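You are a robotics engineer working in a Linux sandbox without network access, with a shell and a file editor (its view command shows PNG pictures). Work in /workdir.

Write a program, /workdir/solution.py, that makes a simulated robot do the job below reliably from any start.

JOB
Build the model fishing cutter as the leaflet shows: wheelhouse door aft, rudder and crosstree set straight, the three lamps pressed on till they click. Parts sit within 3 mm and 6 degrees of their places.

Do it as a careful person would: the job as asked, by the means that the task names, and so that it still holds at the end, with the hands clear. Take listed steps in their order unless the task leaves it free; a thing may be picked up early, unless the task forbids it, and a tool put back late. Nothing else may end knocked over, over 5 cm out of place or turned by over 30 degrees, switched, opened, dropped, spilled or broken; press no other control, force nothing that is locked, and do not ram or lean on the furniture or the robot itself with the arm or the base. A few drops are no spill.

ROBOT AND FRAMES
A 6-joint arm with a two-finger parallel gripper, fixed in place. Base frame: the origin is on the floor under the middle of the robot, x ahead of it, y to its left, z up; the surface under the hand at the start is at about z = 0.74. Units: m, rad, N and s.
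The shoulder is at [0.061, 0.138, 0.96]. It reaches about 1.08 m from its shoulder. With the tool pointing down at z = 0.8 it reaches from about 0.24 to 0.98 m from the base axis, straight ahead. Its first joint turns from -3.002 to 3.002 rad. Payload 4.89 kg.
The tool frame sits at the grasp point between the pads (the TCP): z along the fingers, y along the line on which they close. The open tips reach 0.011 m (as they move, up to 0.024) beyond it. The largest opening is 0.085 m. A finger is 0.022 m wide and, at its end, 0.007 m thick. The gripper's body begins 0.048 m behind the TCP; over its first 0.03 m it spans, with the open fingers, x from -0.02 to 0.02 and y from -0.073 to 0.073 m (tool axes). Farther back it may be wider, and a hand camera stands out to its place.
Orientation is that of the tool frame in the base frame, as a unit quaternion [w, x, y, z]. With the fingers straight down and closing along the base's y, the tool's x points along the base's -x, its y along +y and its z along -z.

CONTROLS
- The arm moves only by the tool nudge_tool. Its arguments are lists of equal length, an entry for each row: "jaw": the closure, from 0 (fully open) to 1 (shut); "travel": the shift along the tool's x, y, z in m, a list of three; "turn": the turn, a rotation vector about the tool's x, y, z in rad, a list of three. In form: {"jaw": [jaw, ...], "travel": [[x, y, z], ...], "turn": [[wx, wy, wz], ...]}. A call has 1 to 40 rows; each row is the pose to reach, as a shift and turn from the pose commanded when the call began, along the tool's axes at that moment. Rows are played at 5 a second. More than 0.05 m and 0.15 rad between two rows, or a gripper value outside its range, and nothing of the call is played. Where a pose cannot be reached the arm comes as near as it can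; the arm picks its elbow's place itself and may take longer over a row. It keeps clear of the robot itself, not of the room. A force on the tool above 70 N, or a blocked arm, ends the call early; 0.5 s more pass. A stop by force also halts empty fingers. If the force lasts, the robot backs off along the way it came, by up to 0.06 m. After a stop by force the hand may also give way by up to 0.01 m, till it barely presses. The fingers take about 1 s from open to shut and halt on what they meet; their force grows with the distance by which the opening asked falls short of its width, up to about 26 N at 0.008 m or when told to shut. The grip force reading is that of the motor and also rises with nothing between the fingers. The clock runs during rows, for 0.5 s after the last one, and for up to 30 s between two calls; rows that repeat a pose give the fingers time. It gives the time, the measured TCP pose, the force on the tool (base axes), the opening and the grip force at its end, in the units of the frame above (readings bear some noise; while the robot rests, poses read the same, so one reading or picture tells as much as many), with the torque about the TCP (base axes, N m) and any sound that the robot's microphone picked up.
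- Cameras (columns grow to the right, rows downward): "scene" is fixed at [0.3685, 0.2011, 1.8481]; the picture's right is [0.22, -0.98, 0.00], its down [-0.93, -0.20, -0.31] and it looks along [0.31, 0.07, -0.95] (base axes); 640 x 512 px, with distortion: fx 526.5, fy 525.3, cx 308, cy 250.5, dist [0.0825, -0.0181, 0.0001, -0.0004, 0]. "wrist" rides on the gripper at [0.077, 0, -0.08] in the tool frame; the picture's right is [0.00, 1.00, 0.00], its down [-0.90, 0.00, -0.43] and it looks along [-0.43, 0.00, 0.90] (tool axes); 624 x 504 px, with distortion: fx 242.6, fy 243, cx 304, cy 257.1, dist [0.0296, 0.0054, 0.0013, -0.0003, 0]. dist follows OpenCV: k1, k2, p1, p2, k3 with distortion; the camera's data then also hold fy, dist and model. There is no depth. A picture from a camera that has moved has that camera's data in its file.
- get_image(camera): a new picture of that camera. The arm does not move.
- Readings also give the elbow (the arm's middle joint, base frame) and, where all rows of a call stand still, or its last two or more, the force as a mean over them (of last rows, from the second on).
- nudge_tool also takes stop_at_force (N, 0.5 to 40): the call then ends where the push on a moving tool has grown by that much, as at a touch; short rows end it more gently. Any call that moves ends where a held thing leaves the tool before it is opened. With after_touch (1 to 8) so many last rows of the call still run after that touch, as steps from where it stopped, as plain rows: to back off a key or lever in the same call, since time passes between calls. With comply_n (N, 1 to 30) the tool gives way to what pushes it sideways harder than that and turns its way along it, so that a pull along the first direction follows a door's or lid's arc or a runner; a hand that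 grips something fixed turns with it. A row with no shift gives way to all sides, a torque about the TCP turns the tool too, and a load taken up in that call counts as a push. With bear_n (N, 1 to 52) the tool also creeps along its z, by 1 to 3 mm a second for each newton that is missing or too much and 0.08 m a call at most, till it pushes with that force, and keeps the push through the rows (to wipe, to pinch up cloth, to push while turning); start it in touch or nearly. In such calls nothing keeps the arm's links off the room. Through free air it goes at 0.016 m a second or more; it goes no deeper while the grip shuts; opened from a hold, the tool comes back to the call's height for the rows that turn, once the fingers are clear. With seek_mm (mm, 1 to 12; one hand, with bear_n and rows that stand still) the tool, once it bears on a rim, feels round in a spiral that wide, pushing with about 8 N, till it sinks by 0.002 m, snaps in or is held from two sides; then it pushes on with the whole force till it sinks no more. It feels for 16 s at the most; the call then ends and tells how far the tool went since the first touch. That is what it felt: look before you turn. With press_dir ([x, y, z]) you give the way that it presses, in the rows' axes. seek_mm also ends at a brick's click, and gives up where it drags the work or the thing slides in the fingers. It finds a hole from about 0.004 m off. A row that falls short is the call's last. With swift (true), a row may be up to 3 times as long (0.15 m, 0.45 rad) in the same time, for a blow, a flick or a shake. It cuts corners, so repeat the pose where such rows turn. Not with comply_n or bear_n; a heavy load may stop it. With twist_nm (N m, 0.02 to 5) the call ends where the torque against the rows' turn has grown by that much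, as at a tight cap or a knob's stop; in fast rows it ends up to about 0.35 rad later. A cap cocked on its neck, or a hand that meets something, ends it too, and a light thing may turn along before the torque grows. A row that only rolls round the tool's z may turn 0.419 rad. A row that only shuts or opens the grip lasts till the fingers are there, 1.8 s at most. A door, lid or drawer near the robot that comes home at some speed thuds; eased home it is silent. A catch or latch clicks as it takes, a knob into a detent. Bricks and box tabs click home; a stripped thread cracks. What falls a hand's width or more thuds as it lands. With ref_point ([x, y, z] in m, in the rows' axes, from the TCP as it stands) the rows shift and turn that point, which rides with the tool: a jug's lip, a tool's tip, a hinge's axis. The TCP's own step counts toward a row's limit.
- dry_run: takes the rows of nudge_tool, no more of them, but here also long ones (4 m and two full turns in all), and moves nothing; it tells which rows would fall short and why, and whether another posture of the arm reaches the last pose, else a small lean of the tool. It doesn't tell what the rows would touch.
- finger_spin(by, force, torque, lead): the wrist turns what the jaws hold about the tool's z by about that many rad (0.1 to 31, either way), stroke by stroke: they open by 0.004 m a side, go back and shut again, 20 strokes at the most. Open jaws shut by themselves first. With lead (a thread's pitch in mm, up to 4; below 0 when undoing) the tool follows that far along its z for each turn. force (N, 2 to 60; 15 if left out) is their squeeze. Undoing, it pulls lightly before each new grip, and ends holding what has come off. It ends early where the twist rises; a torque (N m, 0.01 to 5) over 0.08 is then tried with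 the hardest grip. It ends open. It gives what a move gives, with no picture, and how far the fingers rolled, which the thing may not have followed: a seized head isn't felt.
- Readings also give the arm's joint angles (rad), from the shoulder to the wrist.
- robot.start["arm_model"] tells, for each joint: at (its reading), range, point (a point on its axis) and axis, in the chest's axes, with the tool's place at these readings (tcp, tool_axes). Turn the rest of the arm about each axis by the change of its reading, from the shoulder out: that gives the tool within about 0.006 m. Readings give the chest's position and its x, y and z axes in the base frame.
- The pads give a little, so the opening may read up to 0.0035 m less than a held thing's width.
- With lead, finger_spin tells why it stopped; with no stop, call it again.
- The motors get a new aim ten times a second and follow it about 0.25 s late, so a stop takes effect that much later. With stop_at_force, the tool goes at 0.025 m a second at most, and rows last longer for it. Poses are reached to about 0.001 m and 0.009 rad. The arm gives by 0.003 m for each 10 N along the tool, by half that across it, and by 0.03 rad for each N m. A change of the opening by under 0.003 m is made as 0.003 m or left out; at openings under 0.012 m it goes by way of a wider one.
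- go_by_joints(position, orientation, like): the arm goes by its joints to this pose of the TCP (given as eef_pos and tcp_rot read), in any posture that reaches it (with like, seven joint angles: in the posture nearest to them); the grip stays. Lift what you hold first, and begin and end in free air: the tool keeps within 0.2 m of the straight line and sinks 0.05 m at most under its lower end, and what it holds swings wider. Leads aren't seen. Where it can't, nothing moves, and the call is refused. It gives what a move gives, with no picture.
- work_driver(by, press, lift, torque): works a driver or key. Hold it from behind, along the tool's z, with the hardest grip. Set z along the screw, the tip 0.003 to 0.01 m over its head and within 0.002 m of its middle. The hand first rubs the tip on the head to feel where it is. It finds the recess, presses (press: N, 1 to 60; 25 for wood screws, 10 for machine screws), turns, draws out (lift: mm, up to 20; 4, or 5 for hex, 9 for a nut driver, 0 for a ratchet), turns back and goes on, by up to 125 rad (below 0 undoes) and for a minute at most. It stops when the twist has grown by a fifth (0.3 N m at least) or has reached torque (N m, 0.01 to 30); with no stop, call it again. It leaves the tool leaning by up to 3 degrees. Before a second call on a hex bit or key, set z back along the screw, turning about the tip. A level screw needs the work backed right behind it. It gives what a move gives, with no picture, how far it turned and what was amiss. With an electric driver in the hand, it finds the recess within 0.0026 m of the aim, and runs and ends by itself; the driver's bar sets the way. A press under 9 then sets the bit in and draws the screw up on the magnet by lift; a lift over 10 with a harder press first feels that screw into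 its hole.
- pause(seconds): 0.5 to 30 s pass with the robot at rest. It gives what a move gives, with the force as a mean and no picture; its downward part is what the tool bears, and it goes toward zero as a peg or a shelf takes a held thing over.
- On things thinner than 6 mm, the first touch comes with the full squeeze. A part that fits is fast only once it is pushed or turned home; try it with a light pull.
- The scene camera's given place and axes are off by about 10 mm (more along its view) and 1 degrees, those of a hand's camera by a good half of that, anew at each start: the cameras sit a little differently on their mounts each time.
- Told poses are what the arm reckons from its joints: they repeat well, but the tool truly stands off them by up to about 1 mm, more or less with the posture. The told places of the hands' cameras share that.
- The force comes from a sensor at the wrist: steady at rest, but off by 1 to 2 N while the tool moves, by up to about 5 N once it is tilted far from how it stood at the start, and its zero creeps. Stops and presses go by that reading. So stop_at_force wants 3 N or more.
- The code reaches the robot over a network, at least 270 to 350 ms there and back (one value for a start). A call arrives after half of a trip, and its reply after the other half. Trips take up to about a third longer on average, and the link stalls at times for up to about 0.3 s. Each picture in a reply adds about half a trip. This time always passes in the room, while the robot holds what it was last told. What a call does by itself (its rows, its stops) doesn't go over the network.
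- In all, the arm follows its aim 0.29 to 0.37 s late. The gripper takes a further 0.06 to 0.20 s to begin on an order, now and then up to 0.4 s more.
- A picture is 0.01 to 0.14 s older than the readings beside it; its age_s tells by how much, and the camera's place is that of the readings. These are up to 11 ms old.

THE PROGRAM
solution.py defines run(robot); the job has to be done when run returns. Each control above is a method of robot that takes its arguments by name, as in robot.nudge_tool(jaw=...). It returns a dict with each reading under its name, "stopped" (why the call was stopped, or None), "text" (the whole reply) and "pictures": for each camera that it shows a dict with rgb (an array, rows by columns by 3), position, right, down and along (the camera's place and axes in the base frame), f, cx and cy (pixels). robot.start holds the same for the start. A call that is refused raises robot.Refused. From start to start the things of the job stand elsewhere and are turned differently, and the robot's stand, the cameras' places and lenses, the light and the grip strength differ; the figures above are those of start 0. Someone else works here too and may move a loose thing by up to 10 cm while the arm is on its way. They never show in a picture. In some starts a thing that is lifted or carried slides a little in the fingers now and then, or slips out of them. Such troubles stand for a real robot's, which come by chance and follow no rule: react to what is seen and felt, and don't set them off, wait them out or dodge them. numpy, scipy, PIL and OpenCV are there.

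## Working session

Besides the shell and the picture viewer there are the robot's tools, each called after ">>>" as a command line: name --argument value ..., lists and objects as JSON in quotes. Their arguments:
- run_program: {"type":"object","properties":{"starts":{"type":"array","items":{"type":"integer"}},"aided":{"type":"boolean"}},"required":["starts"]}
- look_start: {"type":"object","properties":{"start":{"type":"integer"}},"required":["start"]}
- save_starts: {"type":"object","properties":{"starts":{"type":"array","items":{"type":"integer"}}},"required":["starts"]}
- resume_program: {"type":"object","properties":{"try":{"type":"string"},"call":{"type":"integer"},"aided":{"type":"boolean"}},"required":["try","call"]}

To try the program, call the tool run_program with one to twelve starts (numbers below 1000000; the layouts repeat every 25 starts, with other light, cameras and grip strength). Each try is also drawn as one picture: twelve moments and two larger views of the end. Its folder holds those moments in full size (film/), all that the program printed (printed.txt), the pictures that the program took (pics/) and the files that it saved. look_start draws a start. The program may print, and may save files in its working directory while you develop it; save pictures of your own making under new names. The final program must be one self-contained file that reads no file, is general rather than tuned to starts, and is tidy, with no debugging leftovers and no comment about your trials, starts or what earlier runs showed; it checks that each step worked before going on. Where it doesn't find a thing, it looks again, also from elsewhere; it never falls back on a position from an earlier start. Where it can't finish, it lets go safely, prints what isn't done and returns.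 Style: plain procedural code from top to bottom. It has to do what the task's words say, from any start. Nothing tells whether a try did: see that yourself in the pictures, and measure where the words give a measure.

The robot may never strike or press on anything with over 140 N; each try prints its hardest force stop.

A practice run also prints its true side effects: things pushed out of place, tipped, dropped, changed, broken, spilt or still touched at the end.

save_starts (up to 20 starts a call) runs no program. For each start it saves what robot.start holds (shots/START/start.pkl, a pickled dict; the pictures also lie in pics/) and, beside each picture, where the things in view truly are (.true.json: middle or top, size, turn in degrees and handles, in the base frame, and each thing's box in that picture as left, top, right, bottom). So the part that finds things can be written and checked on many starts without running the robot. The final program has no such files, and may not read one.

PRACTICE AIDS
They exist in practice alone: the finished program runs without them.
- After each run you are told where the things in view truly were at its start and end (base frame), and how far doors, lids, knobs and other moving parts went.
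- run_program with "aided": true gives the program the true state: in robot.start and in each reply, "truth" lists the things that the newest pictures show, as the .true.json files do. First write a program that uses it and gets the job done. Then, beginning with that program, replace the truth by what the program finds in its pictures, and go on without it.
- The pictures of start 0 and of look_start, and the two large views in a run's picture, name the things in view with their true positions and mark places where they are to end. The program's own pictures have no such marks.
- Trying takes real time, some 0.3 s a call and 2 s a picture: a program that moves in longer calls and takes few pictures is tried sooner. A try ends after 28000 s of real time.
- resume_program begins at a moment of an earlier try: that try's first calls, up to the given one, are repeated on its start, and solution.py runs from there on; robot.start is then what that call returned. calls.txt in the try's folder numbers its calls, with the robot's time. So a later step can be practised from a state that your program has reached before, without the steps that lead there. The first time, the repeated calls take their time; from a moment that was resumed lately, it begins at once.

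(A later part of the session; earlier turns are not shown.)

```bash
cd /workdir/dev; cat p2_see.py p3_arm.py
```

```text
# ---------------------------------------------------------------- what a camera should see

SHADOW = 20
CHANCE = np.random.default_rng(0)
state = {}


def thing(kind, at, on=None):
    """on is what the pose is given in: None for the base frame, "hand", or another thing."""
    return dict(kind=kind, shape=SHAPES[kind], pose=at, on=on, lost=False, fell=False, clicked=False, doubt=0.0)


def is_lost(item):
    return item["lost"] or isinstance(item["on"], dict) and is_lost(item["on"])


def known():
    return [item for item in state["kit"].values() if not is_lost(item)]


def riders(item):
    above = [other for other in state["kit"].values() if other["on"] is item]
    return above + [rider for other in above for rider in riders(other)]


def all_but(*items):
    return [other for other in known() if not any(other is item for item in items)]


def where(item, view=None):
    if item["on"] is None:
        return item["pose"]
    if isinstance(item["on"], str):
        return (view or state)["hand"] @ item["pose"]
    return where(item["on"], view) @ item["pose"]


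def pixels(view, points):
    p = carry(inverse(where(view["camera"], view)), points)
    depth = np.maximum(p[..., 2], 1.0)
    x, y = np.clip(p[..., 0] / depth, -3, 3), np.clip(p[..., 1] / depth, -3, 3)
    (k1, k2, p1, p2, k3), r = view["dist"], x * x + y * y
    gain = 1 + r * (k1 + r * (k2 + r * k3))
    u = x * gain + 2 * p1 * x * y + p2 * (r + 2 * x * x)
    v = y * gain + p1 * (r + 2 * y * y) + 2 * p2 * x * y
    uv = np.stack([u, v], -1) * np.diag(view["lens"])[:2] + view["lens"][:2, 2]
    return np.where((p[..., 2:] > 10) & (r[..., None] < 4), uv, -1e3)


def rays(view, uv):
    flat = cv2.undistortPoints(np.array(uv, float).reshape(-1, 1, 2), view["lens"], view["dist"]).reshape(-1, 2)
    return unit(np.c_[flat, np.ones(len(flat))] @ where(view["camera"], view)[:3, :3].T)


def eye(view):
    return where(view["camera"], view)[:3, 3]


def at_height(view, uv, z):
    d = rays(view, uv)
    return eye(view) + d * ((z - eye(view)[2]) / np.minimum(d[:, 2], -0.05))[:, None]


def in_picture(view, uv, border=2):
    h, w = view["rgb"].shape[:2]
    return np.all((uv > border) & (uv < (w - 1 - border, h - 1 - border)), axis=-1)


def colour_at(view, uv):
    flat = np.asarray(uv, np.float32).reshape(-1, 2)
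    rows = np.resize(flat, (len(flat) // 1000 + 1, 1000, 2))
    found = cv2.remap(view["rgb"], rows, None, cv2.INTER_LINEAR, borderMode=cv2.BORDER_REPLICATE)
    return found.reshape(-1, 3)[:len(flat)].reshape(np.shape(uv)[:-1] + (3,))


def cast(view, directions, things):
    """Distance, colour and index of the thing (-1 for the table) that each ray from the camera meets."""
    origin = eye(view)
    depth = (state["table"] - 1.5 - origin[2]) / np.minimum(directions[:, 2], -1e-3)
    colour = np.tile(np.array(CLOTH, float), (len(directions), 1))
    owner = np.full(len(directions), -1)
    for k, item in enumerate(things):
        body, T = item["shape"], where(item, view)
        to = carry(T, body["middle"]) - origin
        near = np.flatnonzero((directions @ to) ** 2 > to @ to - body["radius"] ** 2)
        if not len(near):
            continue
        o, d = (origin - T[:3, 3]) @ T[:3, :3], directions[near] @ T[:3, :3]
        to = body["middles"] - o
        ray, part = np.nonzero((d @ to.T) ** 2 > np.sum(to * to, 1) - body["radii"] ** 2)
        normals = body["planes"][:, :, :3]
        slope = (normals[part] @ d[ray, :, None])[:, :, 0] + 1e-12
        t = -(normals @ o + body["planes"][:, :, 3])[part] / slope
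        entries = np.where(slope < 0, t, -np.inf)
        face, enter = entries.argmax(1), entries.max(1)
        hit = np.flatnonzero((enter < np.where(slope > 0, t, np.inf).min(1)) & (enter > 0) & (enter < depth[near[ray]]))
        hit = hit[np.argsort(-enter[hit])]
        upward = normals[part[hit], face[hit]] @ T[2, :3]
        seen = near[ray[hit]]
        depth[seen], owner[seen] = enter[hit], k
        lit = body["colours"][part[hit]]
        colour[seen] = np.maximum(lit - ((25 + 0.33 * lit.mean(1)) * (1 - np.maximum(upward, -0.3)))[:, None], 0)
    return depth, colour, owner


def outline(view, item, things):
    """The item's edges that should show: own coordinates, normal in the picture, step in colour across."""
    T, samples = where(item, view), item["shape"]["edges"]
    points, along = carry(T, samples[:, :3]), samples[:, 3:6] @ T[:3, :3].T
    across = np.cross(along, unit(points - eye(view)))
    points = points + unit(across) * samples[:, 6:]
    index = np.flatnonzero(in_picture(view, pixels(view, points), 4) & (length(across) > 0.15))
    points, along, sight = points[index], along[index], points[index] - eye(view)
    side = unit(across[index]) * length(sight)[:, None] / view["lens"][0, 0]
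    depth, colour, owner = cast(view, unit(np.vstack([sight, sight - side, sight + side])), things + view["fingers"])
    colour[owner < 0] -= SHADOW
    n = len(index)
    step = colour[2 * n:] - colour[n:2 * n]
    good = (depth[:n] > length(sight) - 1.5) & (np.nan_to_num(length(step)) > 18)
    uv = pixels(view, points)
    normal = unit(pixels(view, points + along * 0.1) - uv)[:, ::-1] * (1, -1)
    normal *= np.sign(np.sum(normal * (pixels(view, points + side) - uv), 1))[:, None]
    return dict(points=carry(inverse(T), points[good]), uv=uv[good], normal=normal[good], step=step[good], index=index[good])


def edge_strength(view, uv, normal, step):
    change = colour_at(view, uv + normal) - colour_at(view, uv - normal)
    wanted = np.sum(change * unit(step), -1)
    other_hue = np.std(change - wanted[..., None] * unit(step), -1)
    return (wanted - 0.6 * other_hue) / (0.45 * length(step) + 20)


def snap(view, edges, reach):
    """How far along its normal each edge really lies in the picture, and how clear it is there."""
    offsets = np.arange(-reach - 1, reach + 1.01, 0.5)
    normal = edges["normal"][:, None]
    strength = edge_strength(view, edges["uv"][:, None] + normal * offsets[:, None], normal, edges["step"][:, None])
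    before, here, after = strength[:, :-2], strength[:, 1:-1], strength[:, 2:]
    peaks = np.where((here >= before) & (here > after), np.minimum(here, 1.2), 0) * np.exp(-0.5 * (offsets[1:-1] / reach) ** 2)
    rows, best = np.arange(len(peaks)), peaks.argmax(1)
    a, b, c = before[rows, best], here[rows, best], after[rows, best]
    offset = offsets[best + 1] + np.clip(0.25 * (a - c) / np.minimum(a - 2 * b + c, -1e-6), -0.5, 0.5)
    return offset, np.where((peaks[rows, best] > 0) & (b > 0.12), np.minimum(b, 1.0), 0)


def displaced(T, about, step):
    middle = carry(T, about)
    return pose(middle + step[:3], step[3:]) @ shifted(T, -middle)


def fit(views, shown, free, reaches=(5, 3, 2, 1.5)):
    """Moves the free things, each given with six standard deviations in the axes of what it is on, till the edges
    of the shown things lie on those in the views. Returns the share of each shown thing's edges that was found."""
    first, things = [item["pose"] for item, _ in free], all_but(*shown) + shown
    spread = np.array([s for _, s in free], float).ravel()
    used, x = np.flatnonzero(spread), np.zeros(np.count_nonzero(spread))

    def settle(values):
        full = np.zeros(len(spread))
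        full[used] = values * spread[used]
        for (item, _), T, step in zip(free, first, full.reshape(-1, 6)):
            item["pose"] = displaced(T, item["shape"]["middle"], step)

    def misses(values):
        settle(values)
        return np.concatenate([np.sum((pixels(v, carry(where(item, v), e["points"])) - e["uv"]) * e["normal"], 1) - offset
                               for v, item, e, offset, _ in matches])

    for reach in reaches:
        matches = []
        for view, item in itertools.product(views, shown):
            edges = outline(view, item, things)
            matches.append((view, item, edges) + snap(view, edges, reach))
        trust = np.concatenate([m[4] for m in matches])
        miss = misses(x)
        slopes = np.array([(misses(x + 1e-3 * e) - miss) / 1e-3 for e in np.eye(len(x))]).reshape(len(x), -1).T
        step = np.zeros(len(x))
        for scale in (reach / 2, reach / 3, reach / 4, reach / 4):
            weight = trust / (1 + ((miss + slopes @ step) / scale) ** 2) / scale ** 2 / 4
            weighted = slopes.T * weight
            step = -np.linalg.solve(weighted @ slopes + np.eye(len(x)), weighted @ miss + x)
        x = x + step
    found = (np.abs(misses(x)) < 1.0) & (trust > 0)
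    owner = np.concatenate([np.full(len(m[3]), i % len(shown)) for i, m in enumerate(matches)])
    return [found[owner == i].sum() / max(np.sum(owner == i), 20) for i in range(len(shown))]



def refit(views, item, spread, tries, reaches=(8, 5, 3, 2, 1.5)):
    """Fits the item from its present pose and from others round it, and keeps the best."""
    first, best = item["pose"], (-1, None)
    for k in range(tries):
        item["pose"] = displaced(first, item["shape"]["middle"], CHANCE.normal(size=6) * spread * (k > 0))
        share = fit(views, [item], [(item, spread)], reaches)[0]
        best = max(best, (share, item["pose"]), key=lambda b: b[0])
    item["pose"] = best[1]
    return best[0]


def best_views(views, item, count):
    """Those of the views that show the item largest."""
    others, sizes = all_but(item, *riders(item)), []
    for view in views:
        points = carry(where(item, view), CHANCE.permutation(item["shape"]["edges"])[:80, :3])
        distance = length(points - eye(view))
        free = cast(view, unit(points - eye(view)), others + view["fingers"])[0] > distance - 3
        share = np.mean(free & in_picture(view, pixels(view, points)))
        sizes.append(share / distance.mean() * (share > 0.35))
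    return [views[i] for i in np.argsort(sizes)[::-1][:count] if sizes[i]]

# ---------------------------------------------------------------- the arm: reach, room and motion

FULL_WIDTH, STRETCH, ROLL = 85.2, 803.0, 2.88
UP = np.array([0.0, 0.0, 1.0])
CAMERA_MOUNT = pose((77, 0, -80), (0, -0.4444, 0)) @ pose(turn=(0, 0, np.pi / 2))
MOUNT_PLAY = (8, 6, 12, 0.012, 0.012, 0.012)


class Mishap(Exception):
    """A move did not do what it should: the step is begun anew."""


class GiveUp(Exception):
    """The job can't be finished."""


def tip_reach(width):
    return np.sqrt(58 ** 2 - (width / 2 - 5.5) ** 2) - 33.6


def finger_solids(width, margin=0.0):
    tip, half, solids = tip_reach(width), width / 2, []
    crank = 0.58 - np.arcsin((half - 5.5) / 58)
    out, back = 40 + 31.7 * np.cos(crank), 84 - 31.7 * np.sin(crank)
    for outline_yz, half_x in (
            ([(half, tip), (half + 7, tip), (half + 7, tip - 38), (half, tip - 38)], 11),
            ([(half + 7, tip - 8), (half + 12.5, tip - 11), (half + 14, tip - 42), (half + 7, tip - 42)], 8),
            ([(half + 1.5, tip - 38), (half + 14, tip - 38), (half + 14, tip - 48), (22, -78), (7, -78), (7, -72)], 19.5),
            ([(half + 7, tip - 36), (half + 20, tip - 36), (half + 33, tip - 46), (out, 5 - back), (out - 2, -9 - back),
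              (30, -93), (25, -70)], 13.5)):
        grown = outline_yz + margin * np.sign(outline_yz - np.mean(outline_yz, 0))
        for side in (1, -1):
            solids.append(solid([(x, side * y, z) for y, z in grown for x in (-half_x - margin, half_x + margin)], VAGUE))
    return solids + [block(-20, 20, -37, 37, -78, -48, VAGUE)]


@functools.lru_cache(None)
def hand_shape(width):
    return shape(finger_solids(width) + [rod(0, 0, 44, -200, -78, VAGUE), block(30, 100, -26, 26, -118, -70, VAGUE),
                                         block(-61, -30, -20, 20, -135, -76, VAGUE)])


def hand_with(width, item=None, hold=None):
    """The hand's shape, with a box round the item where hold is that item's pose in the hand."""
    if item is None:
        return hand_shape(round(width))
    corners = item["shape"]["corners"]
    box = list(itertools.product(*zip(corners.min(0), corners.max(0))))
    return shape(hand_shape(round(width))["solids"] + [solid(carry(hold, box), VAGUE)])


def posture(T):
    """The arm's joints for a hand pose, how far it is stretched, and the roll of its last joint."""
    wrist = T[:3, 3] - 242 * T[:3, 2] - state["shoulder"]
    swing = np.arctan2(wrist[1], wrist[0]) - np.arcsin(min(134 / length(wrist[:2]), 1))
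    side = np.array([-np.sin(swing), np.cos(swing), 0])
    out = unit(np.cross(T[:3, 2], side))
    reach = wrist - 100 * out - 134 * side
    stretch = length(reach)
    along = (425 ** 2 - 392 ** 2 + stretch ** 2) / (2 * stretch)
    elbow = unit(reach) * along + np.cross(unit(reach), side) * np.sqrt(max(425 ** 2 - along ** 2, 0))
    joints = state["shoulder"] + np.array([138 * side, elbow + 138 * side, elbow, reach, reach + 134 * side, wrist])
    return joints, stretch, np.arctan2(np.cross(T[:3, 0], out) @ T[:3, 2], -out @ T[:3, 0])


def reachable(T):
    _, stretch, roll = posture(T)
    return 230 < stretch < STRETCH and abs(roll) < ROLL and T[2, 2] < -0.4


def hand_at(point, pointing, roll):
    """The hand pose with its fingers along pointing and the last joint at roll."""
    T, z = pose(point), unit(np.array(pointing, float))
    y = unit(np.cross(z, (1, 0, 0)))
    T[:3, :3] = np.column_stack([np.cross(y, z), y, z])
    return T @ pose(turn=(0, 0, roll - posture(T)[2]))


def drawn_in(T):
    """The same pose, moved toward the robot as far as it takes to be in reach."""
    roll = posture(T)[2]
    while posture(T)[1] > STRETCH - 1:
        T = hand_at(T[:3, 3] - 4 * unit((T[:3, 3] - state["shoulder"]) * (1, 1, 0)), T[:3, 2], roll)
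    return T


def obstacles(*without):
    return np.vstack([np.zeros((0, 3))] + [carry(where(t), skin(t["shape"])) for t in all_but(state["held"], *without)])


def clearance(T, body, points):
    """The least gap, up to 30 mm, from the hand and the arm to the points."""
    local = carry(inverse(T), points)
    local = local[np.all((local > body["corners"].min(0) - 30) & (local < body["corners"].max(0) + 30), axis=1)]
    planes = body["planes"].reshape(-1, 4)
    gap = (local @ planes[:, :3].T + planes[:, 3]).reshape(len(local), len(body["planes"]), FACES).max(2).min(initial=30)
    joints = posture(T)[0]
    high = points[points[:, 2] > joints[:, 2].min() - 100]
    for a, b in zip(joints, joints[1:]):
        nearest = a + np.outer(np.clip((high - a) @ (b - a) / ((b - a) @ (b - a)), 0, 1), b - a)
        gap = min(gap, length(high - nearest).min(initial=999) - 68)
    return gap


def over_table(T, body):
    return carry(T, body["corners"])[:, 2].min() - state["table"]


def note(reply):
    w, x, y, z = reply["tcp_rot"]
    state["read"] = pose(np.array(reply["eef_pos"]) * 1000, Rotation.from_quat([x, y, z, w]).as_rotvec())
    state["hand"] = shifted(state["read"], state["offset"])
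    state["width"] = reply["width"] * 1000
    state["sounds"] += str(reply.get("heard") or "")


def play(poses, **options):
    """Takes the hand through the poses. Returns whether it was stopped on the way."""
    while poses:
        rows = [inverse(state["hand"]) @ T for T in poses[:40]]
        rows = list(itertools.takewhile(lambda row: length(turn_of(row)) < 2.2, rows))
        reply = state["robot"].nudge_tool(jaw=[state["jaw"]] * len(rows), travel=[(row[:3, 3] / 1000).tolist() for row in rows],
                                          turn=[turn_of(row).tolist() for row in rows], **options)
        note(reply)
        log_play(reply, poses[len(rows) - 1], len(rows), options)  # DEV
        item = state["held"]
        if item and state["width"] < state["grip"] - 4:
            item.update(pose=where(item), on=None, lost=True, fell=True)
            state["held"] = None
            raise Mishap(f"the {item['kind']} slipped out")
        if reply["stopped"]:
            return True
        poses = poses[len(rows):]
    return False


def straight(start, end, step=40.0):
    change = inverse(start) @ end
    n = int(max(length(change[:3, 3]) / step, length(turn_of(change)) / 0.11)) + 1
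    return [start @ pose(change[:3, 3] * (i + 1) / n, turn_of(change) * (i + 1) / n) for i in range(n)]


def slide(end, step=40.0, **options):
    return play(straight(state["hand"], end, step) + [end], **options)


def set_width(width):
    state["jaw"] = float(np.clip(1 - width / FULL_WIDTH, 0, 1))
    play([state["hand"]] * 4)


def route(start, end, height):
    """Up to the height, round the robot and down again."""
    ends = []
    for T in (start, end):
        x, y, z = T[:3, 3] - state["shoulder"] * (1, 1, 0)
        bearing = np.arctan2(y, x)
        ends.append(np.r_[bearing, np.hypot(x, y), z, T[:3, 2] @ pose(turn=(0, 0, bearing))[:3, :3], posture(T)[2]])
    corners = [ends[0]] + [np.r_[e[:2], max(e[2], height), e[3:]] for e in ends] + [ends[1]]
    poses = [start]
    for a, b in zip(corners, corners[1:]):
        change = np.abs(b - a)
        n = int(max(length(change[:3] * (max(a[1], b[1]), 1, 1)) / 42, (change[0] + length(change[3:6]) + change[6]) / 0.13) + 0.999)
        for v in np.linspace(a, b, n + 1)[1:]:
            swing = pose(state["shoulder"] * (1, 1, 0), (0, 0, v[0]))
            poses += straight(poses[-1], drawn_in(hand_at(carry(swing, (v[1], 0, v[2])), swing[:3, :3] @ v[3:6], v[6])), 46)
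    return poses[1:] + straight(poses[-1], end)


def go(end, width=None):
    """Takes the hand to a pose by the lowest route that is clear, with care where it is tight. Returns whether it got there."""
    held, start, points = state["held"], state["hand"], obstacles()
    body = hand_with(max(state["width"], width or 0), held, held and held["pose"])

    def room(T):
        return min(clearance(T, body, points), over_table(T, body) - 35)

    tight = [(T[:3, 3], min(room(T) - 2, 20)) for T in (start, end)]
    best = (-np.inf, None)
    for height in min(start[2, 3], end[2, 3]) + np.arange(0, 330, 30):
        poses = route(start, end, height)
        spare = min(room(T) - min([20] + [gap for at, gap in tight if length((T[:3, 3] - at)[:2]) < 12]) for T in poses)
        best = max(best, (spare, poses), key=lambda b: b[0])
        if spare >= 0:
            break
    if width is not None:
        state["jaw"] = float(np.clip(1 - width / FULL_WIDTH, 0, 1))
    log("  go", end[:3, 3].round(), "height", round(height), "spare", round(best[0], 1), [round(g) for _, g in tight])  # DEV
    for near, poses in itertools.groupby(best[1] + [end], lambda T: clearance(T, body, points) < 10):
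        if play(list(poses), **(dict(stop_at_force=12) if near else {})):
            return False
    miss = inverse(end) @ state["hand"]
    return length(miss[:3, 3]) < 6 and length(turn_of(miss)) < 0.06


def make_view(picture, camera=None, gain=1):
    told = pose(np.array(picture["position"]) * 1000)
    told[:3, :3] = Rotation.from_matrix(np.column_stack([picture[k] for k in ("right", "down", "along")])).as_matrix()
    lens = np.array([[picture["f"], 0, picture["cx"]], [0, picture.get("fy", picture["f"]), picture["cy"]], [0, 0, 1]])
    return dict(rgb=np.float32(picture["rgb"]) * gain, lens=lens, dist=np.array(picture.get("dist", np.zeros(5)), float),
                camera=camera or thing("camera", told), hand=told @ inverse(CAMERA_MOUNT), fingers=[])


def balance(views):
    """Scales the views' colours so that the cloth has its usual one, and returns the gain."""
    some = np.vstack([view["rgb"][::3, ::3].reshape(-1, 3) for view in views])
    green = some[(some[:, 1] > 1.06 * some[:, 0]) & (some[:, 1] > 1.06 * some[:, 2]) & (some[:, 1] > 45)]
    gain = np.float32(CLOTH / np.median(green, 0)) if len(green) > 300 else 1
    for view in views:
        view["rgb"] *= gain
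    return gain


def look():
    picture = state["robot"].get_image(camera="wrist")["pictures"]["wrist"]
    view = make_view(picture, state["camera"], state["gain"])
    view["fingers"] = [dict(shape=shape(finger_solids(state["width"], 0.8)), pose=np.eye(4), on="hand")]
    state["offset"] = view["hand"][:3, 3] - state["read"][:3, 3]
    state["hand"] = shifted(state["read"], state["offset"])
    keep(view, picture)  # DEV
    return view
```

```bash
cd /workdir/dev; cat p4_plan.py p6_survey.py p9_dev.py h.py lv.py t17.py t18.py t20.py mk.py
```

```text
# ---------------------------------------------------------------- how each part may be held


def grip(axis, x, z, width, lowest=1.5, cost=0.0):
    """The pads close along this axis of the part, round a point of it, and stay so far above its foot."""
    return dict(frame=pose((x, 0, z), axis), width=width, lowest=lowest, cost=cost)


ACROSS, ALONG, ENDWISE = (0, 0, 0), (0, 0, np.pi / 2), (np.pi / 2, 0, 0)
LAMP_GRIPS = [grip(ACROSS, 0, 17.5, 14.6), grip(ENDWISE, 0, 11.8, 23.6, cost=6)]
GRIPS = {"casing": [grip(ACROSS, 6, 14, 56), grip(ENDWISE, 0, 10, 20, cost=3)]
         + [grip((0, 0, a), 32, 33, 8, 22, cost=8) for a in np.arange(4) * np.pi / 4],
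         "wheelhouse": [grip(ACROSS, 0, 33, 49.5), grip(ALONG, 0, 33, 48, cost=0.5), grip(ENDWISE, 0, 20, 40.2, cost=3)],
         "roof": [grip(ACROSS, 0, 5, 58), grip(ALONG, 0, 5, 56, cost=0.2)],
         "funnel": [grip(ACROSS, 0, 36, 20), grip(ACROSS, 0, 22, 20, cost=0.5), grip(ENDWISE, 0, 24, 48, cost=3)],
         "hatch": [grip(ACROSS, 0, 12, 56, 8.5), grip(ALONG, 0, 12, 50, 8.5, 0.2)]
         + [grip((0, 0, a), 0, 25, 11, 17, cost=3) for a in np.arange(4) * np.pi / 4],
         "box": [grip(ACROSS, 0, 17, 48, 7), grip(ALONG, 0, 17, 28, 7, 0.2), grip(ENDWISE, 0, 11.5, 23, cost=3)],
         "capstan": [grip(ACROSS, 0, 20, 23), grip(ENDWISE, 0, 12.5, 25, cost=3)],
         "crosstree": [grip(ALONG, 0, 5, 14), grip(ACROSS, 0, 5, 68, cost=0.2), grip(ENDWISE, 0, 4.35, 8.7, cost=3)],
         "lifebuoy": [grip(ACROSS, 0, 5, 32.5, 1.0)],
         "red lamp": LAMP_GRIPS, "green lamp": LAMP_GRIPS, "yellow lamp": LAMP_GRIPS,
         "main mast": [grip(ACROSS, 0, 94, 11.5)],
         "mizzen mast": [grip(ACROSS, 0, 101, 11.6)] + [grip((0, 0, a), 0, 130, 5.8, cost=4) for a in np.arange(1, 4) * np.pi / 4],
         "flag": [grip(ACROSS, 0, 20, 14), grip(ALONG, -17.7, 18, 49.5, cost=3)],
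         "rudder": [grip(ACROSS, -8, 12, 11.6, 3.5), grip(ALONG, -10.9, 12, 30.8, 3.5, 3)]}
OPEN_TO_LEAVE, STAND_OFF, MOST_LEAN = 9.0, 50.0, 1.12
BITES = [dict(depth=10, opening=15, cost=0), dict(depth=3.5, opening=7, cost=5)]


def backed(T, by):
    return T @ pose((0, 0, -by))


def is_round(item):
    return len(ALIKE[item["kind"]]) > 4


def lean(T):
    return np.arccos(np.clip(-T[..., 2, 2], -1, 1))


def seated_hand(body, hold, width, depth, lowest, ups):
    """Raises a hand, given in the part's axes, till its pads clear what the part rests on."""
    tip = tip_reach(width)
    hand = backed(hold, tip - depth)
    for up in ups:
        floor = lowest if up[2] > 0.99 else (body["corners"] @ up).min() + 1.2
        hand = shifted(hand, up * max(0, floor - (carry(hand, [(-11, 0, tip), (11, 0, tip)]) @ up).min()))
    middle = carry(inverse(hand), hold[:3, 3])
    return hand if abs(middle[0]) < 10 and middle[2] < tip + 1.5 else None


def best_end(places, hand, width, opening, rise, points):
    """The place at which this hold leaves the arm most reach and the fingers most room, as (cost, place)."""
    ranked, shut, opened = [], hand_with(width), hand_with(min(width + opening, FULL_WIDTH))
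    for P in places:
        T = P @ hand
        way = [T, backed(T, STAND_OFF), shifted(T, UP * rise)]
        if all(reachable(W) for W in way) and over_table(T, shut) > 0.3:
            _, stretch, roll = posture(way[1])
            ranked.append((0.15 * roll ** 2 + (max(0, stretch - 770) / 25) ** 2, P, way))
    best = (np.inf, None)
    for cost, P, way in sorted(ranked, key=lambda r: r[0]):
        if cost < best[0]:
            gap = min([clearance(way[0], shut, points)] + [clearance(W, opened, points) for W in way])
            if gap > 1:
                best = min(best, (cost + (max(0, 6 - gap) / 4) ** 2, P), key=lambda b: b[0])
    return best


def upright_holds(places, hold):
    """Those of the places at which the pads close most nearly level and the hand comes from above."""
    hands = places @ hold
    slope = np.abs(hands[:, 2, 1]) + 9 * (lean(hands) > MOST_LEAN)
    return places[slope < min(slope.min() + 0.05, 0.3)]


def plan_hold(item, start, ends, rise, lean_cost):
    """The best way to hold the item on its way from the start to one of the ends, or None."""
    kind, points, best = item["kind"], obstacles(item), dict(cost=np.inf)
    alike, pitches = np.array(ALIKE[kind]), np.radians(sorted(np.arange(-172.5, 181, 7.5), key=abs))
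    firsts, lasts = start @ alike, np.vstack([end @ alike for end in ends])
    for bite, choice, pitch, side in itertools.product(BITES, GRIPS[kind], pitches, turns(1 + len(alike) % 2)):
        cost = bite["cost"] + choice["cost"] + item["doubt"] * CHANCE.random()
        if cost > best["cost"]:
            continue
        hold, width = choice["frame"] @ side @ pose(turn=(0, pitch, 0)) @ pose(turn=(np.pi, 0, 0)), choice["width"]
        starts, stops = upright_holds(firsts, hold), upright_holds(lasts, hold)
        if not len(starts) or not len(stops):
            continue
        cost += 3 * lean(starts[0] @ hold) ** 2 + lean_cost * lean(stops[0] @ hold) ** 2
        hand = seated_hand(item["shape"], hold, width, bite["depth"], choice["lowest"], [starts[0][2, :3], stops[0][2, :3]])
        if hand is None or cost > best["cost"]:
            continue
        take_cost, take = best_end(starts, hand, width, bite["opening"], 35, points)
        if cost + take_cost < best["cost"]:
            leave_cost, leave = best_end(stops, hand, width, OPEN_TO_LEAVE, rise + 12, points)
            if cost + take_cost + leave_cost < best["cost"]:
                turned = inverse(start) @ take
                best = dict(cost=cost + take_cost + leave_cost, hand=turned @ hand, end=leave @ inverse(turned),
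                            width=width, opening=bite["opening"])
    return best if best["cost"] < np.inf else None


def free_spots(item, count):
    """Spots on the table, in easy reach and with room round them."""
    spots = table_grid(30)
    radius = length(spots - state["shoulder"][:2])
    spots = spots[(inside_table(spots) > 55) & (radius > 430) & (radius < 800)]
    room = np.minimum(KDTree(obstacles(item)[:, :2]).query(spots)[0] - item["shape"]["radius"], 110)
    score = room - 0.04 * length(spots - where(item)[:2, 3]) + 10 * CHANCE.normal(size=len(spots))
    return spots[np.argsort(-score)[:count]]


def on_table(spots, rest):
    return [pose((x, y, state["table"]), (0, 0, a)) @ rest for x, y in spots for a in np.arange(8) * np.pi / 4]


def plan_regrip(item, seat, depth):
    """A move to a free spot, best one from which the part can then be taken to its seat, or None."""
    spots, best = free_spots(item, 2), None
    for rest in sorted(rests(item["kind"]), key=lambda T: -T[2, 2]):
        if plan_hold(item, where(item), on_table(spots, rest), 20, 3):
            for end in on_table(spots, rest)[::8 if is_round(item) and abs(rest[2, 2]) > 0.9 else 1]:
                plan = plan_hold(item, where(item), [end], 20, 3)
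                if plan and (best is None or plan["cost"] < best["cost"]):
                    onward = plan_hold(item, plan["end"], [seat], depth, 12)
                    plan["cost"] += onward["cost"] if onward else 100 + 20 * CHANCE.random()
                    best = plan if best is None or plan["cost"] < best["cost"] else best
    return best


def plan_move(item, seat, depth):
    """The next move of the part and whether it leads to the seat. A lying part is stood up on the table first, if it can be."""
    plan = plan_hold(item, where(item), [seat], depth, 12)
    lying = abs(where(item)[2, 2]) < 0.85
    detour = plan_regrip(item, seat, depth) if plan is None or lying else None
    if detour and (plan is None or detour["cost"] + 0.5 < plan["cost"]):
        return detour, False
    return plan, True

# ---------------------------------------------------------------- looking over the table


def polar(bearing, radius, z):
    return state["shoulder"] * (1, 1, 0) + (radius * np.cos(bearing), radius * np.sin(bearing), z)


def free_width():
    return None if state["held"] else FULL_WIDTH


def look_over(turn):
    """Views of the whole table. Each further turn takes them from other places."""
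    bearings = [b for b in np.radians(np.arange(-150, 150, 2)) if inside_table(polar(b, 700, 0)) > 0] or [-1, 1]
    near, far = ((570, 0), (830, 1.5)) if turn % 2 == 0 else ((620, -2.6), (850, -1.5))
    views = []
    for (radius, roll), shares in ((near, (0.83, 0.5, 0.17)), (far, (0.15, 0.38, 0.62, 0.85))):
        for share in shares:
            point = polar(np.interp(share, (0, 1), (bearings[0], bearings[-1])) + 0.04 * turn, radius, state["table"] + 295)
            go(drawn_in(hand_at(point + UP * 110 * bool(state["held"]), -UP, roll)), free_width())
            views.append(look())
    return views


def facing(target, pointing, roll, distance):
    """A hand pose from which the camera has the target in the open part of its picture."""
    T = hand_at(target, pointing, roll)
    for _ in range(3):
        T = hand_at(target - T[:3, :3] @ carry(CAMERA_MOUNT, (0, -0.15 * distance, distance)), pointing, roll)
    return drawn_in(T)


def look_round(target, distance=260):
    """Views of one place from four sides."""
    held, points, views = state["held"], obstacles(), []
    body = hand_with(free_width() or state["width"], held, held and held["pose"])
    out = unit((target - state["shoulder"]) * (1, 1, 0))
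    left = np.cross(UP, out)
    for roll, tilt in ((2.5, 0 * out), (0.8, 0.45 * left), (-0.8, 0.45 * out), (-2.5, -0.45 * left)):
        for farther in range(0, 200, 30):
            T = facing(target, tilt - UP, roll, distance + farther)
            if reachable(T) and clearance(T, body, points) > 25 and over_table(T, body) > 70:
                go(T, free_width())
                views.append(look())
                break
    return views


def take_stock(views):
    """Checks the things on the table against the views, and looks in them for those that are lost."""
    for item in known():
        showing = best_views(views, item, 3) if item["on"] is None and item["kind"] != "leaflet" else []
        if showing:
            last = item["pose"]
            share = np.mean(fit(showing, [item] + riders(item), [(item, FLAT * (2, 2, 0, 0, 0, 0.05))]))
            log(" stock", item["kind"], len(showing), round(share, 2))  # DEV
            if share < SEEN:
                item.update(pose=last, lost=True)
    for item in sorted(state["kit"].values(), key=lambda item: (item["kind"] != "hull", -item["shape"]["radius"])):
        if item["lost"] and (item["kind"] == "hull" or not state["kit"]["hull"]["lost"]):
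            locate(views, item)


def search(wanted, views=()):
    """Looks till the wanted things are found: round the place where one was last, then all over the table."""
    views = list(views)
    for turn in range(4):
        missing = [item for item in wanted if is_lost(item)]
        if not missing:
            return
        if turn == 0 and not views:
            views = look_round(np.r_[where(missing[0])[:2, 3], state["table"] + 40], 300)
        elif turn > 0:
            views = views[-11:] + look_over(turn - 1 + (len(views) > 4))
        take_stock(views)
    missing = [item["kind"] for item in wanted if is_lost(item)]
    if missing:
        raise GiveUp("not found: " + ", ".join(missing))


def survey():
    """Finds the hull, trues the camera on it, and then finds everything else."""
    hull, leaflet, rack = (state["kit"][name] for name in ("hull", "leaflet", "rack"))
    scene = make_view(state["robot"].start["pictures"]["scene"])
    balance([scene])
    outline_table([scene])
    for turn in range(3):
        views = look_over(turn)
        state["gain"] *= balance(views)
        outline_table(views)
        for item in (hull, leaflet, rack):
            for view in views:
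                explain(view)
            found = guesses(views, item, [np.eye(4)])
            item.update(pose=found[0][1] if found else item["pose"], lost=not found)
        around = [] if hull["lost"] else look_round(carry(hull["pose"], (0, 0, 82)))
        hull["lost"] = leaflet["lost"] = rack["lost"] = True
        place = calibrate(around, hull["pose"]) if len(around) > 2 else None
        if place is not None:
            views += around
            hull.update(pose=place, lost=False)
            fit(views, [hull], [(state["camera"], MOUNT_PLAY), (hull, (5, 5, 1, 0, 0, 0.05))], (3, 2, 1.5, 1.5))
            state["table"] = hull["pose"][2, 3]
            log(" hull", six(hull["pose"]), "camera", six(inverse(CAMERA_MOUNT) @ state["camera"]["pose"]), state["gain"])  # DEV
            outline_table(views)
            return search(list(state["kit"].values()), views)
    raise GiveUp("not found: hull")

# DEV ------------------------------------------------------------
import pickle, time, os
np.set_printoptions(precision=2, suppress=True, linewidth=220)
DEV = dict(calls=0, t=0, notes=[], file=None, t0=time.time())
RESUME = None
def log(*a):
    if DEV["file"] is None: DEV["file"] = open("log.txt", "w")
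    print("%4d %4.0f" % (DEV["calls"], DEV["t"]), *a, file=DEV["file"], flush=True)
    if str(a[0]).startswith("!!"): DEV["notes"].append(" ".join(map(str, (DEV["calls"],) + a)))
def log_play(reply, end, n, options):
    DEV["t"] = reply["time"]
    log("   play", n, {k: v for k, v in options.items() if k != "press_dir"} or "", (state["hand"][:3, 3] - end[:3, 3]).round(1), np.round(reply["ft_force"], 1), round(state["width"], 1), reply["stopped"] or "",
        [l for l in reply["text"].splitlines() if "heard" in l] or "", reply.get("heard") or "")
def log_plan(item, plan, direct):
    log("  plan", direct, plan and (round(plan["cost"], 2), plan["width"], "lean", np.degrees([lean(where(item) @ plan["hand"]), lean(plan["end"] @ plan["hand"])]).round(), six(where(item))), "cpu", round(time.time() - DEV["t0"]))
def keep(view, picture):
    view["n"] = DEV["calls"]; view["raw"] = picture["rgb"]
    pickle.dump(dict(view={k: view[k] for k in ("raw", "hand", "lens", "dist")}, state=frozen(), truth=DEV.get("truth")), open("v%04d.pkl" % view["n"], "wb"))
def frozen():
    names = {id(t): n for n, t in state["kit"].items()}
    d = {k: v for k, v in state.items() if k not in ("robot", "kit", "camera", "held")}
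    d["camera"] = state["camera"]["pose"]; d["held"] = names.get(id(state["held"]))
    d["kit"] = {n: dict({k: v for k, v in t.items() if k not in ("shape", "on")}, on=names.get(id(t["on"]), t["on"])) for n, t in state["kit"].items()}
    return d
def thaw(d):
    kit = {n: dict(dict(doubt=0.0), **t, shape=SHAPES[t["kind"]]) for n, t in d["kit"].items()}
    for t in kit.values(): t["on"] = kit.get(t["on"], t["on"])
    state.update({k: v for k, v in d.items() if k not in ("kit", "camera", "held")}, kit=kit, camera=thing("camera", d["camera"], "hand"), held=kit.get(d["held"]))
def snapshot(item):
    pickle.dump(dict(state=frozen(), name=[n for n, t in state["kit"].items() if t is item][0], calls=DEV["calls"]), open("s%04d.pkl" % DEV["calls"], "wb"))
def restore(open_steps):
    if RESUME is None: return False
    d = pickle.loads(RESUME); thaw(d["state"]); DEV["calls"] = d["calls"]; note(state["robot"].start)
    del open_steps[:open_steps.index(d["name"])]
    return True
def draw(view, shown, name, k=2):
    im = cv2.resize(view["raw"], None, fx=k, fy=k, interpolation=cv2.INTER_CUBIC).copy()
    for t in shown:
        e = outline(view, t, known()); o, w = snap(view, e, 2)
        for p, a, b in zip(e["uv"], o, w):
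            q = (p + 0.5) * k - 0.5
            cv2.circle(im, (int(q[0] * 8), int(q[1] * 8)), 7, (0, 0, 255) if (b > 0 and abs(a) < 1) else (255, 0, 255), -1, cv2.LINE_AA, 3)
    cv2.imwrite("o%04d_%s_%s.jpg" % (view["n"], name, shown[0]["kind"].replace(" ", "_")), im[:, :, ::-1])
def six(T): return np.r_[T[:3, 3], np.degrees(turn_of(T))].round(2)
class counting:
    def __init__(self, robot): self.robot = robot
    def __getattr__(self, name):
        a = getattr(self.robot, name)
        if name in ("nudge_tool", "get_image", "pause", "go_by_joints", "dry_run"):
            DEV["calls"] += 1
            def call(**k):
                r = a(**k); DEV["truth"] = r.get("truth"); return r
            return call
        return a
def report():
    print("; ".join(DEV["notes"])[-900:]); print("calls", DEV["calls"], "sim", round(DEV["t"]), "real", round(time.time() - DEV["t0"]))
    pickle.dump(frozen(), open("end.pkl", "wb"))
import os
os.environ['OMP_NUM_THREADS']='1'; os.environ['OPENBLAS_NUM_THREADS']='1'
import pickle, sys, time, json, glob
_a=sys.argv; sys.argv=['x']; sys.path.insert(0,'/workdir/dev'); import mk; sys.argv=_a
open('/tmp/core.py','w').write(mk.src)
exec(compile(mk.src,'/tmp/core.py','exec'))
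cv2.setNumThreads(1)
from geo import sheet
def log(*a):
    if VERBOSE or not str(a[0]).startswith('   '): print(*a,flush=True)
VERBOSE=bool(os.environ.get('V'))
NAMES={'cutter hull':'hull','engine casing':'casing','wheelhouse':'wheelhouse','wheelhouse roof':'roof','funnel':'funnel','fish hatch':'hatch','lifebuoy':'lifebuoy','fish box':'box','capstan':'capstan','main mast':'main mast','crosstree':'crosstree','mizzen mast':'mizzen mast','danish flag':'flag','rudder':'rudder','red side lamp':'red lamp','green side lamp':'green lamp'}
def as_view(v,width=85.2):
    return dict(raw=v['raw'],rgb=np.float32(v['raw'])*state['gain'],hand=v['hand'],lens=v['lens'],dist=v['dist'],camera=state['camera'],fingers=[dict(shape=shape(finger_solids(width,0.8)),pose=np.eye(4),on='hand')])
def loadv(f):
    d=pickle.load(open(f,'rb')); thaw(d['state']); return as_view(d['view'],state['width'])
def overlay(v,shown,k=3,pad=15,box=None,reach=2):
    E=[outline(v,t,all_but(*shown)+shown) for t in shown]
    uv=np.vstack([e['uv'] for e in E]+[np.zeros((0,2))])
    if box is None:
        if len(uv)==0: uv=np.array([[100,100.]])
        lo=np.maximum(uv.min(0)-pad,0).astype(int); hi=(uv.max(0)+pad).astype(int)
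    else: lo,hi=np.array(box[:2]),np.array(box[2:])
    im=cv2.resize(v['raw'][lo[1]:hi[1],lo[0]:hi[0]],None,fx=k,fy=k,interpolation=cv2.INTER_CUBIC).copy()
    for e in E:
        o,w=snap(v,e,reach)
        for p,a,b in zip(e['uv'],o,w):
            q=(p-lo+0.5)*k-0.5
            cv2.circle(im,(int(q[0]*8),int(q[1]*8)),8,(0,0,255) if (b>0 and abs(a)<1) else (255,0,255),-1,cv2.LINE_AA,3)
    return im
NAMES['masthead lamp']='yellow lamp'
def bbox_mid(t):
    c=t['shape']['corners']; return (c.min(0)+c.max(0))/2
def truth_of(d,t,view=None):
    m=carry(where(t,view),bbox_mid(t))
    c=[u for u in d['truth'] or [] if NAMES.get(u['name'])==t['kind']]
    if not c: return None
    u=min(c,key=lambda u:length(np.array(u['centre'])*1000-m)); return np.array(u['centre'])*1000-m,u
import sys,re
f=sys.argv[1]; a=int(sys.argv[2]) if len(sys.argv)>2 else 0; b=int(sys.argv[3]) if len(sys.argv)>3 else 10**6
full='f' in sys.argv[4:]
import os
if not os.path.exists(f): f='/workdir/runs/%s/log.txt'%f
for l in open(f):
    n=int(l[:4])
    if not a<=n<=b: continue
    body=l[10:].rstrip()
    if body.startswith('      ') or body.startswith(' stock') and float(body.split()[-1])>0.55: continue
    if not full:
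        if body.startswith('   play') and not ('stopped' in body or 'heard' in body or 'bear' in body): continue
        if body.startswith('  go') and float(body.split('spare')[1].split()[0])>=0: continue
        if body.startswith('  base') and float(body.split()[2])>0.7 and max(abs(float(x)) for x in re.findall(r'-?\d+\.?\d*',body.split('[')[1]))<1: continue
        if body.startswith('  off seat') and float(re.findall(r'-?\d+\.?\d*',body)[0])>30: continue
    body=body.replace('np.float64','').replace('array','').replace('the force on the tool changed by as much as was asked','F').replace("; the commanded pose now lies on the row's line, as far along as the tool got",'').replace('; the commanded pose is now the measured one','').replace('stop_at_force','saf')
    body=re.sub(r' +',' ',body).replace('[ ','[').replace(' ]',']')
    print(n,body[:230])
exec(open('h.py').read())
for r in sys.argv[1:]:
    print(r); seen=set()
    for f in sorted(glob.glob('/workdir/runs/%s/o*_hover_*.jpg'%r)):
        n=f.split('/')[-1][1:5]; vf='/workdir/runs/%s/v%s.pkl'%(r,n)
        d=pickle.load(open(vf,'rb')); v=loadv(vf); it=state['held']; tr=truth_of(d,it,v); h=truth_of(d,state['kit']['hull'])
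        if tr is None: print(n,it['kind'],'-'); continue
        print(n,it['kind'],'err',tr[0].round(1),'hand',(tr[0]@v['hand'][:3,:3]).round(1),'tilt',tr[1]['tilt'],'lean',round(np.degrees(lean(v['hand']))),'hull',h and h[0].round(1)[:2])
exec(open('h.py').read())
r=sys.argv[1]; last={}
for f in sorted(glob.glob('/workdir/runs/%s/v*.pkl'%r)):
    d=pickle.load(open(f,'rb')); out=[]
    for u in d['truth']:
        k=u['name']
        if k=='fish box': continue
        x=np.r_[np.array(u['centre'])*1000,u['yaw'],u['tilt']]
        if k in last and k in sys.argv[2:] and np.abs(x-last[k]).max()>1.5: out.append((k,x.round().tolist()))
        last[k]=x
    if out: print(f[-8:-4],out)
exec(open('h.py').read())
ims=[]
for a in sys.argv[1:]:
    r,n=a.split(':'); v=loadv('/workdir/runs/%s/v%04d.pkl'%(r,int(n))); it=state['held']
    sh=refit([v],it,IN_HAND,1,(3,2,1.5))
    c=pixels(v,carry(where(it,v),it['shape']['middle'] if 'mast' not in it['kind'] else (0,0,100))).astype(int)
    R=45 if 'mast' not in it['kind'] else 90
    box=(c[0]-R,c[1]-R,c[0]+R,min(c[1]+R,503)); k=4 if R==45 else 2
    raw=cv2.resize(np.clip(v['rgb'][box[1]:box[3],box[0]:box[2]],0,255).astype(np.uint8),None,fx=k,fy=k,interpolation=cv2.INTER_CUBIC)
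    im=overlay(v,[it],k=k,box=box)
    for i in (raw,im): ims.append(np.pad(i,((0,360-i.shape[0]),(0,360-i.shape[1]),(0,0))))
    print(a,it['kind'],round(sh,2))
sheet(ims,4,'a.png')
import sys,re
P=['p0_head.py','p1_models.py','p2_see.py','p3_arm.py','p5_find.py','p6_survey.py','p4_plan.py','p7_build.py']
src='\n'.join(open('/workdir/dev/'+f).read() for f in P)
if 'final' in sys.argv:
    out=[]
    for l in src.splitlines():
        if l.endswith('# DEV'): continue
        if l.endswith('# DEDENT'): l=l[4:-10]
        out.append(l)
    src='\n'.join(out)+'\n'
else:
    src+=open('/workdir/dev/p9_dev.py').read()
    if len(sys.argv)>1 and sys.argv[1].endswith('.pkl'): src+='RESUME = %r\n'%open(sys.argv[1],'rb').read()
if __name__=='__main__': open('/workdir/solution.py','w').write(src); compile(src,'s','exec'); print(len(src.splitlines()),'lines')
```

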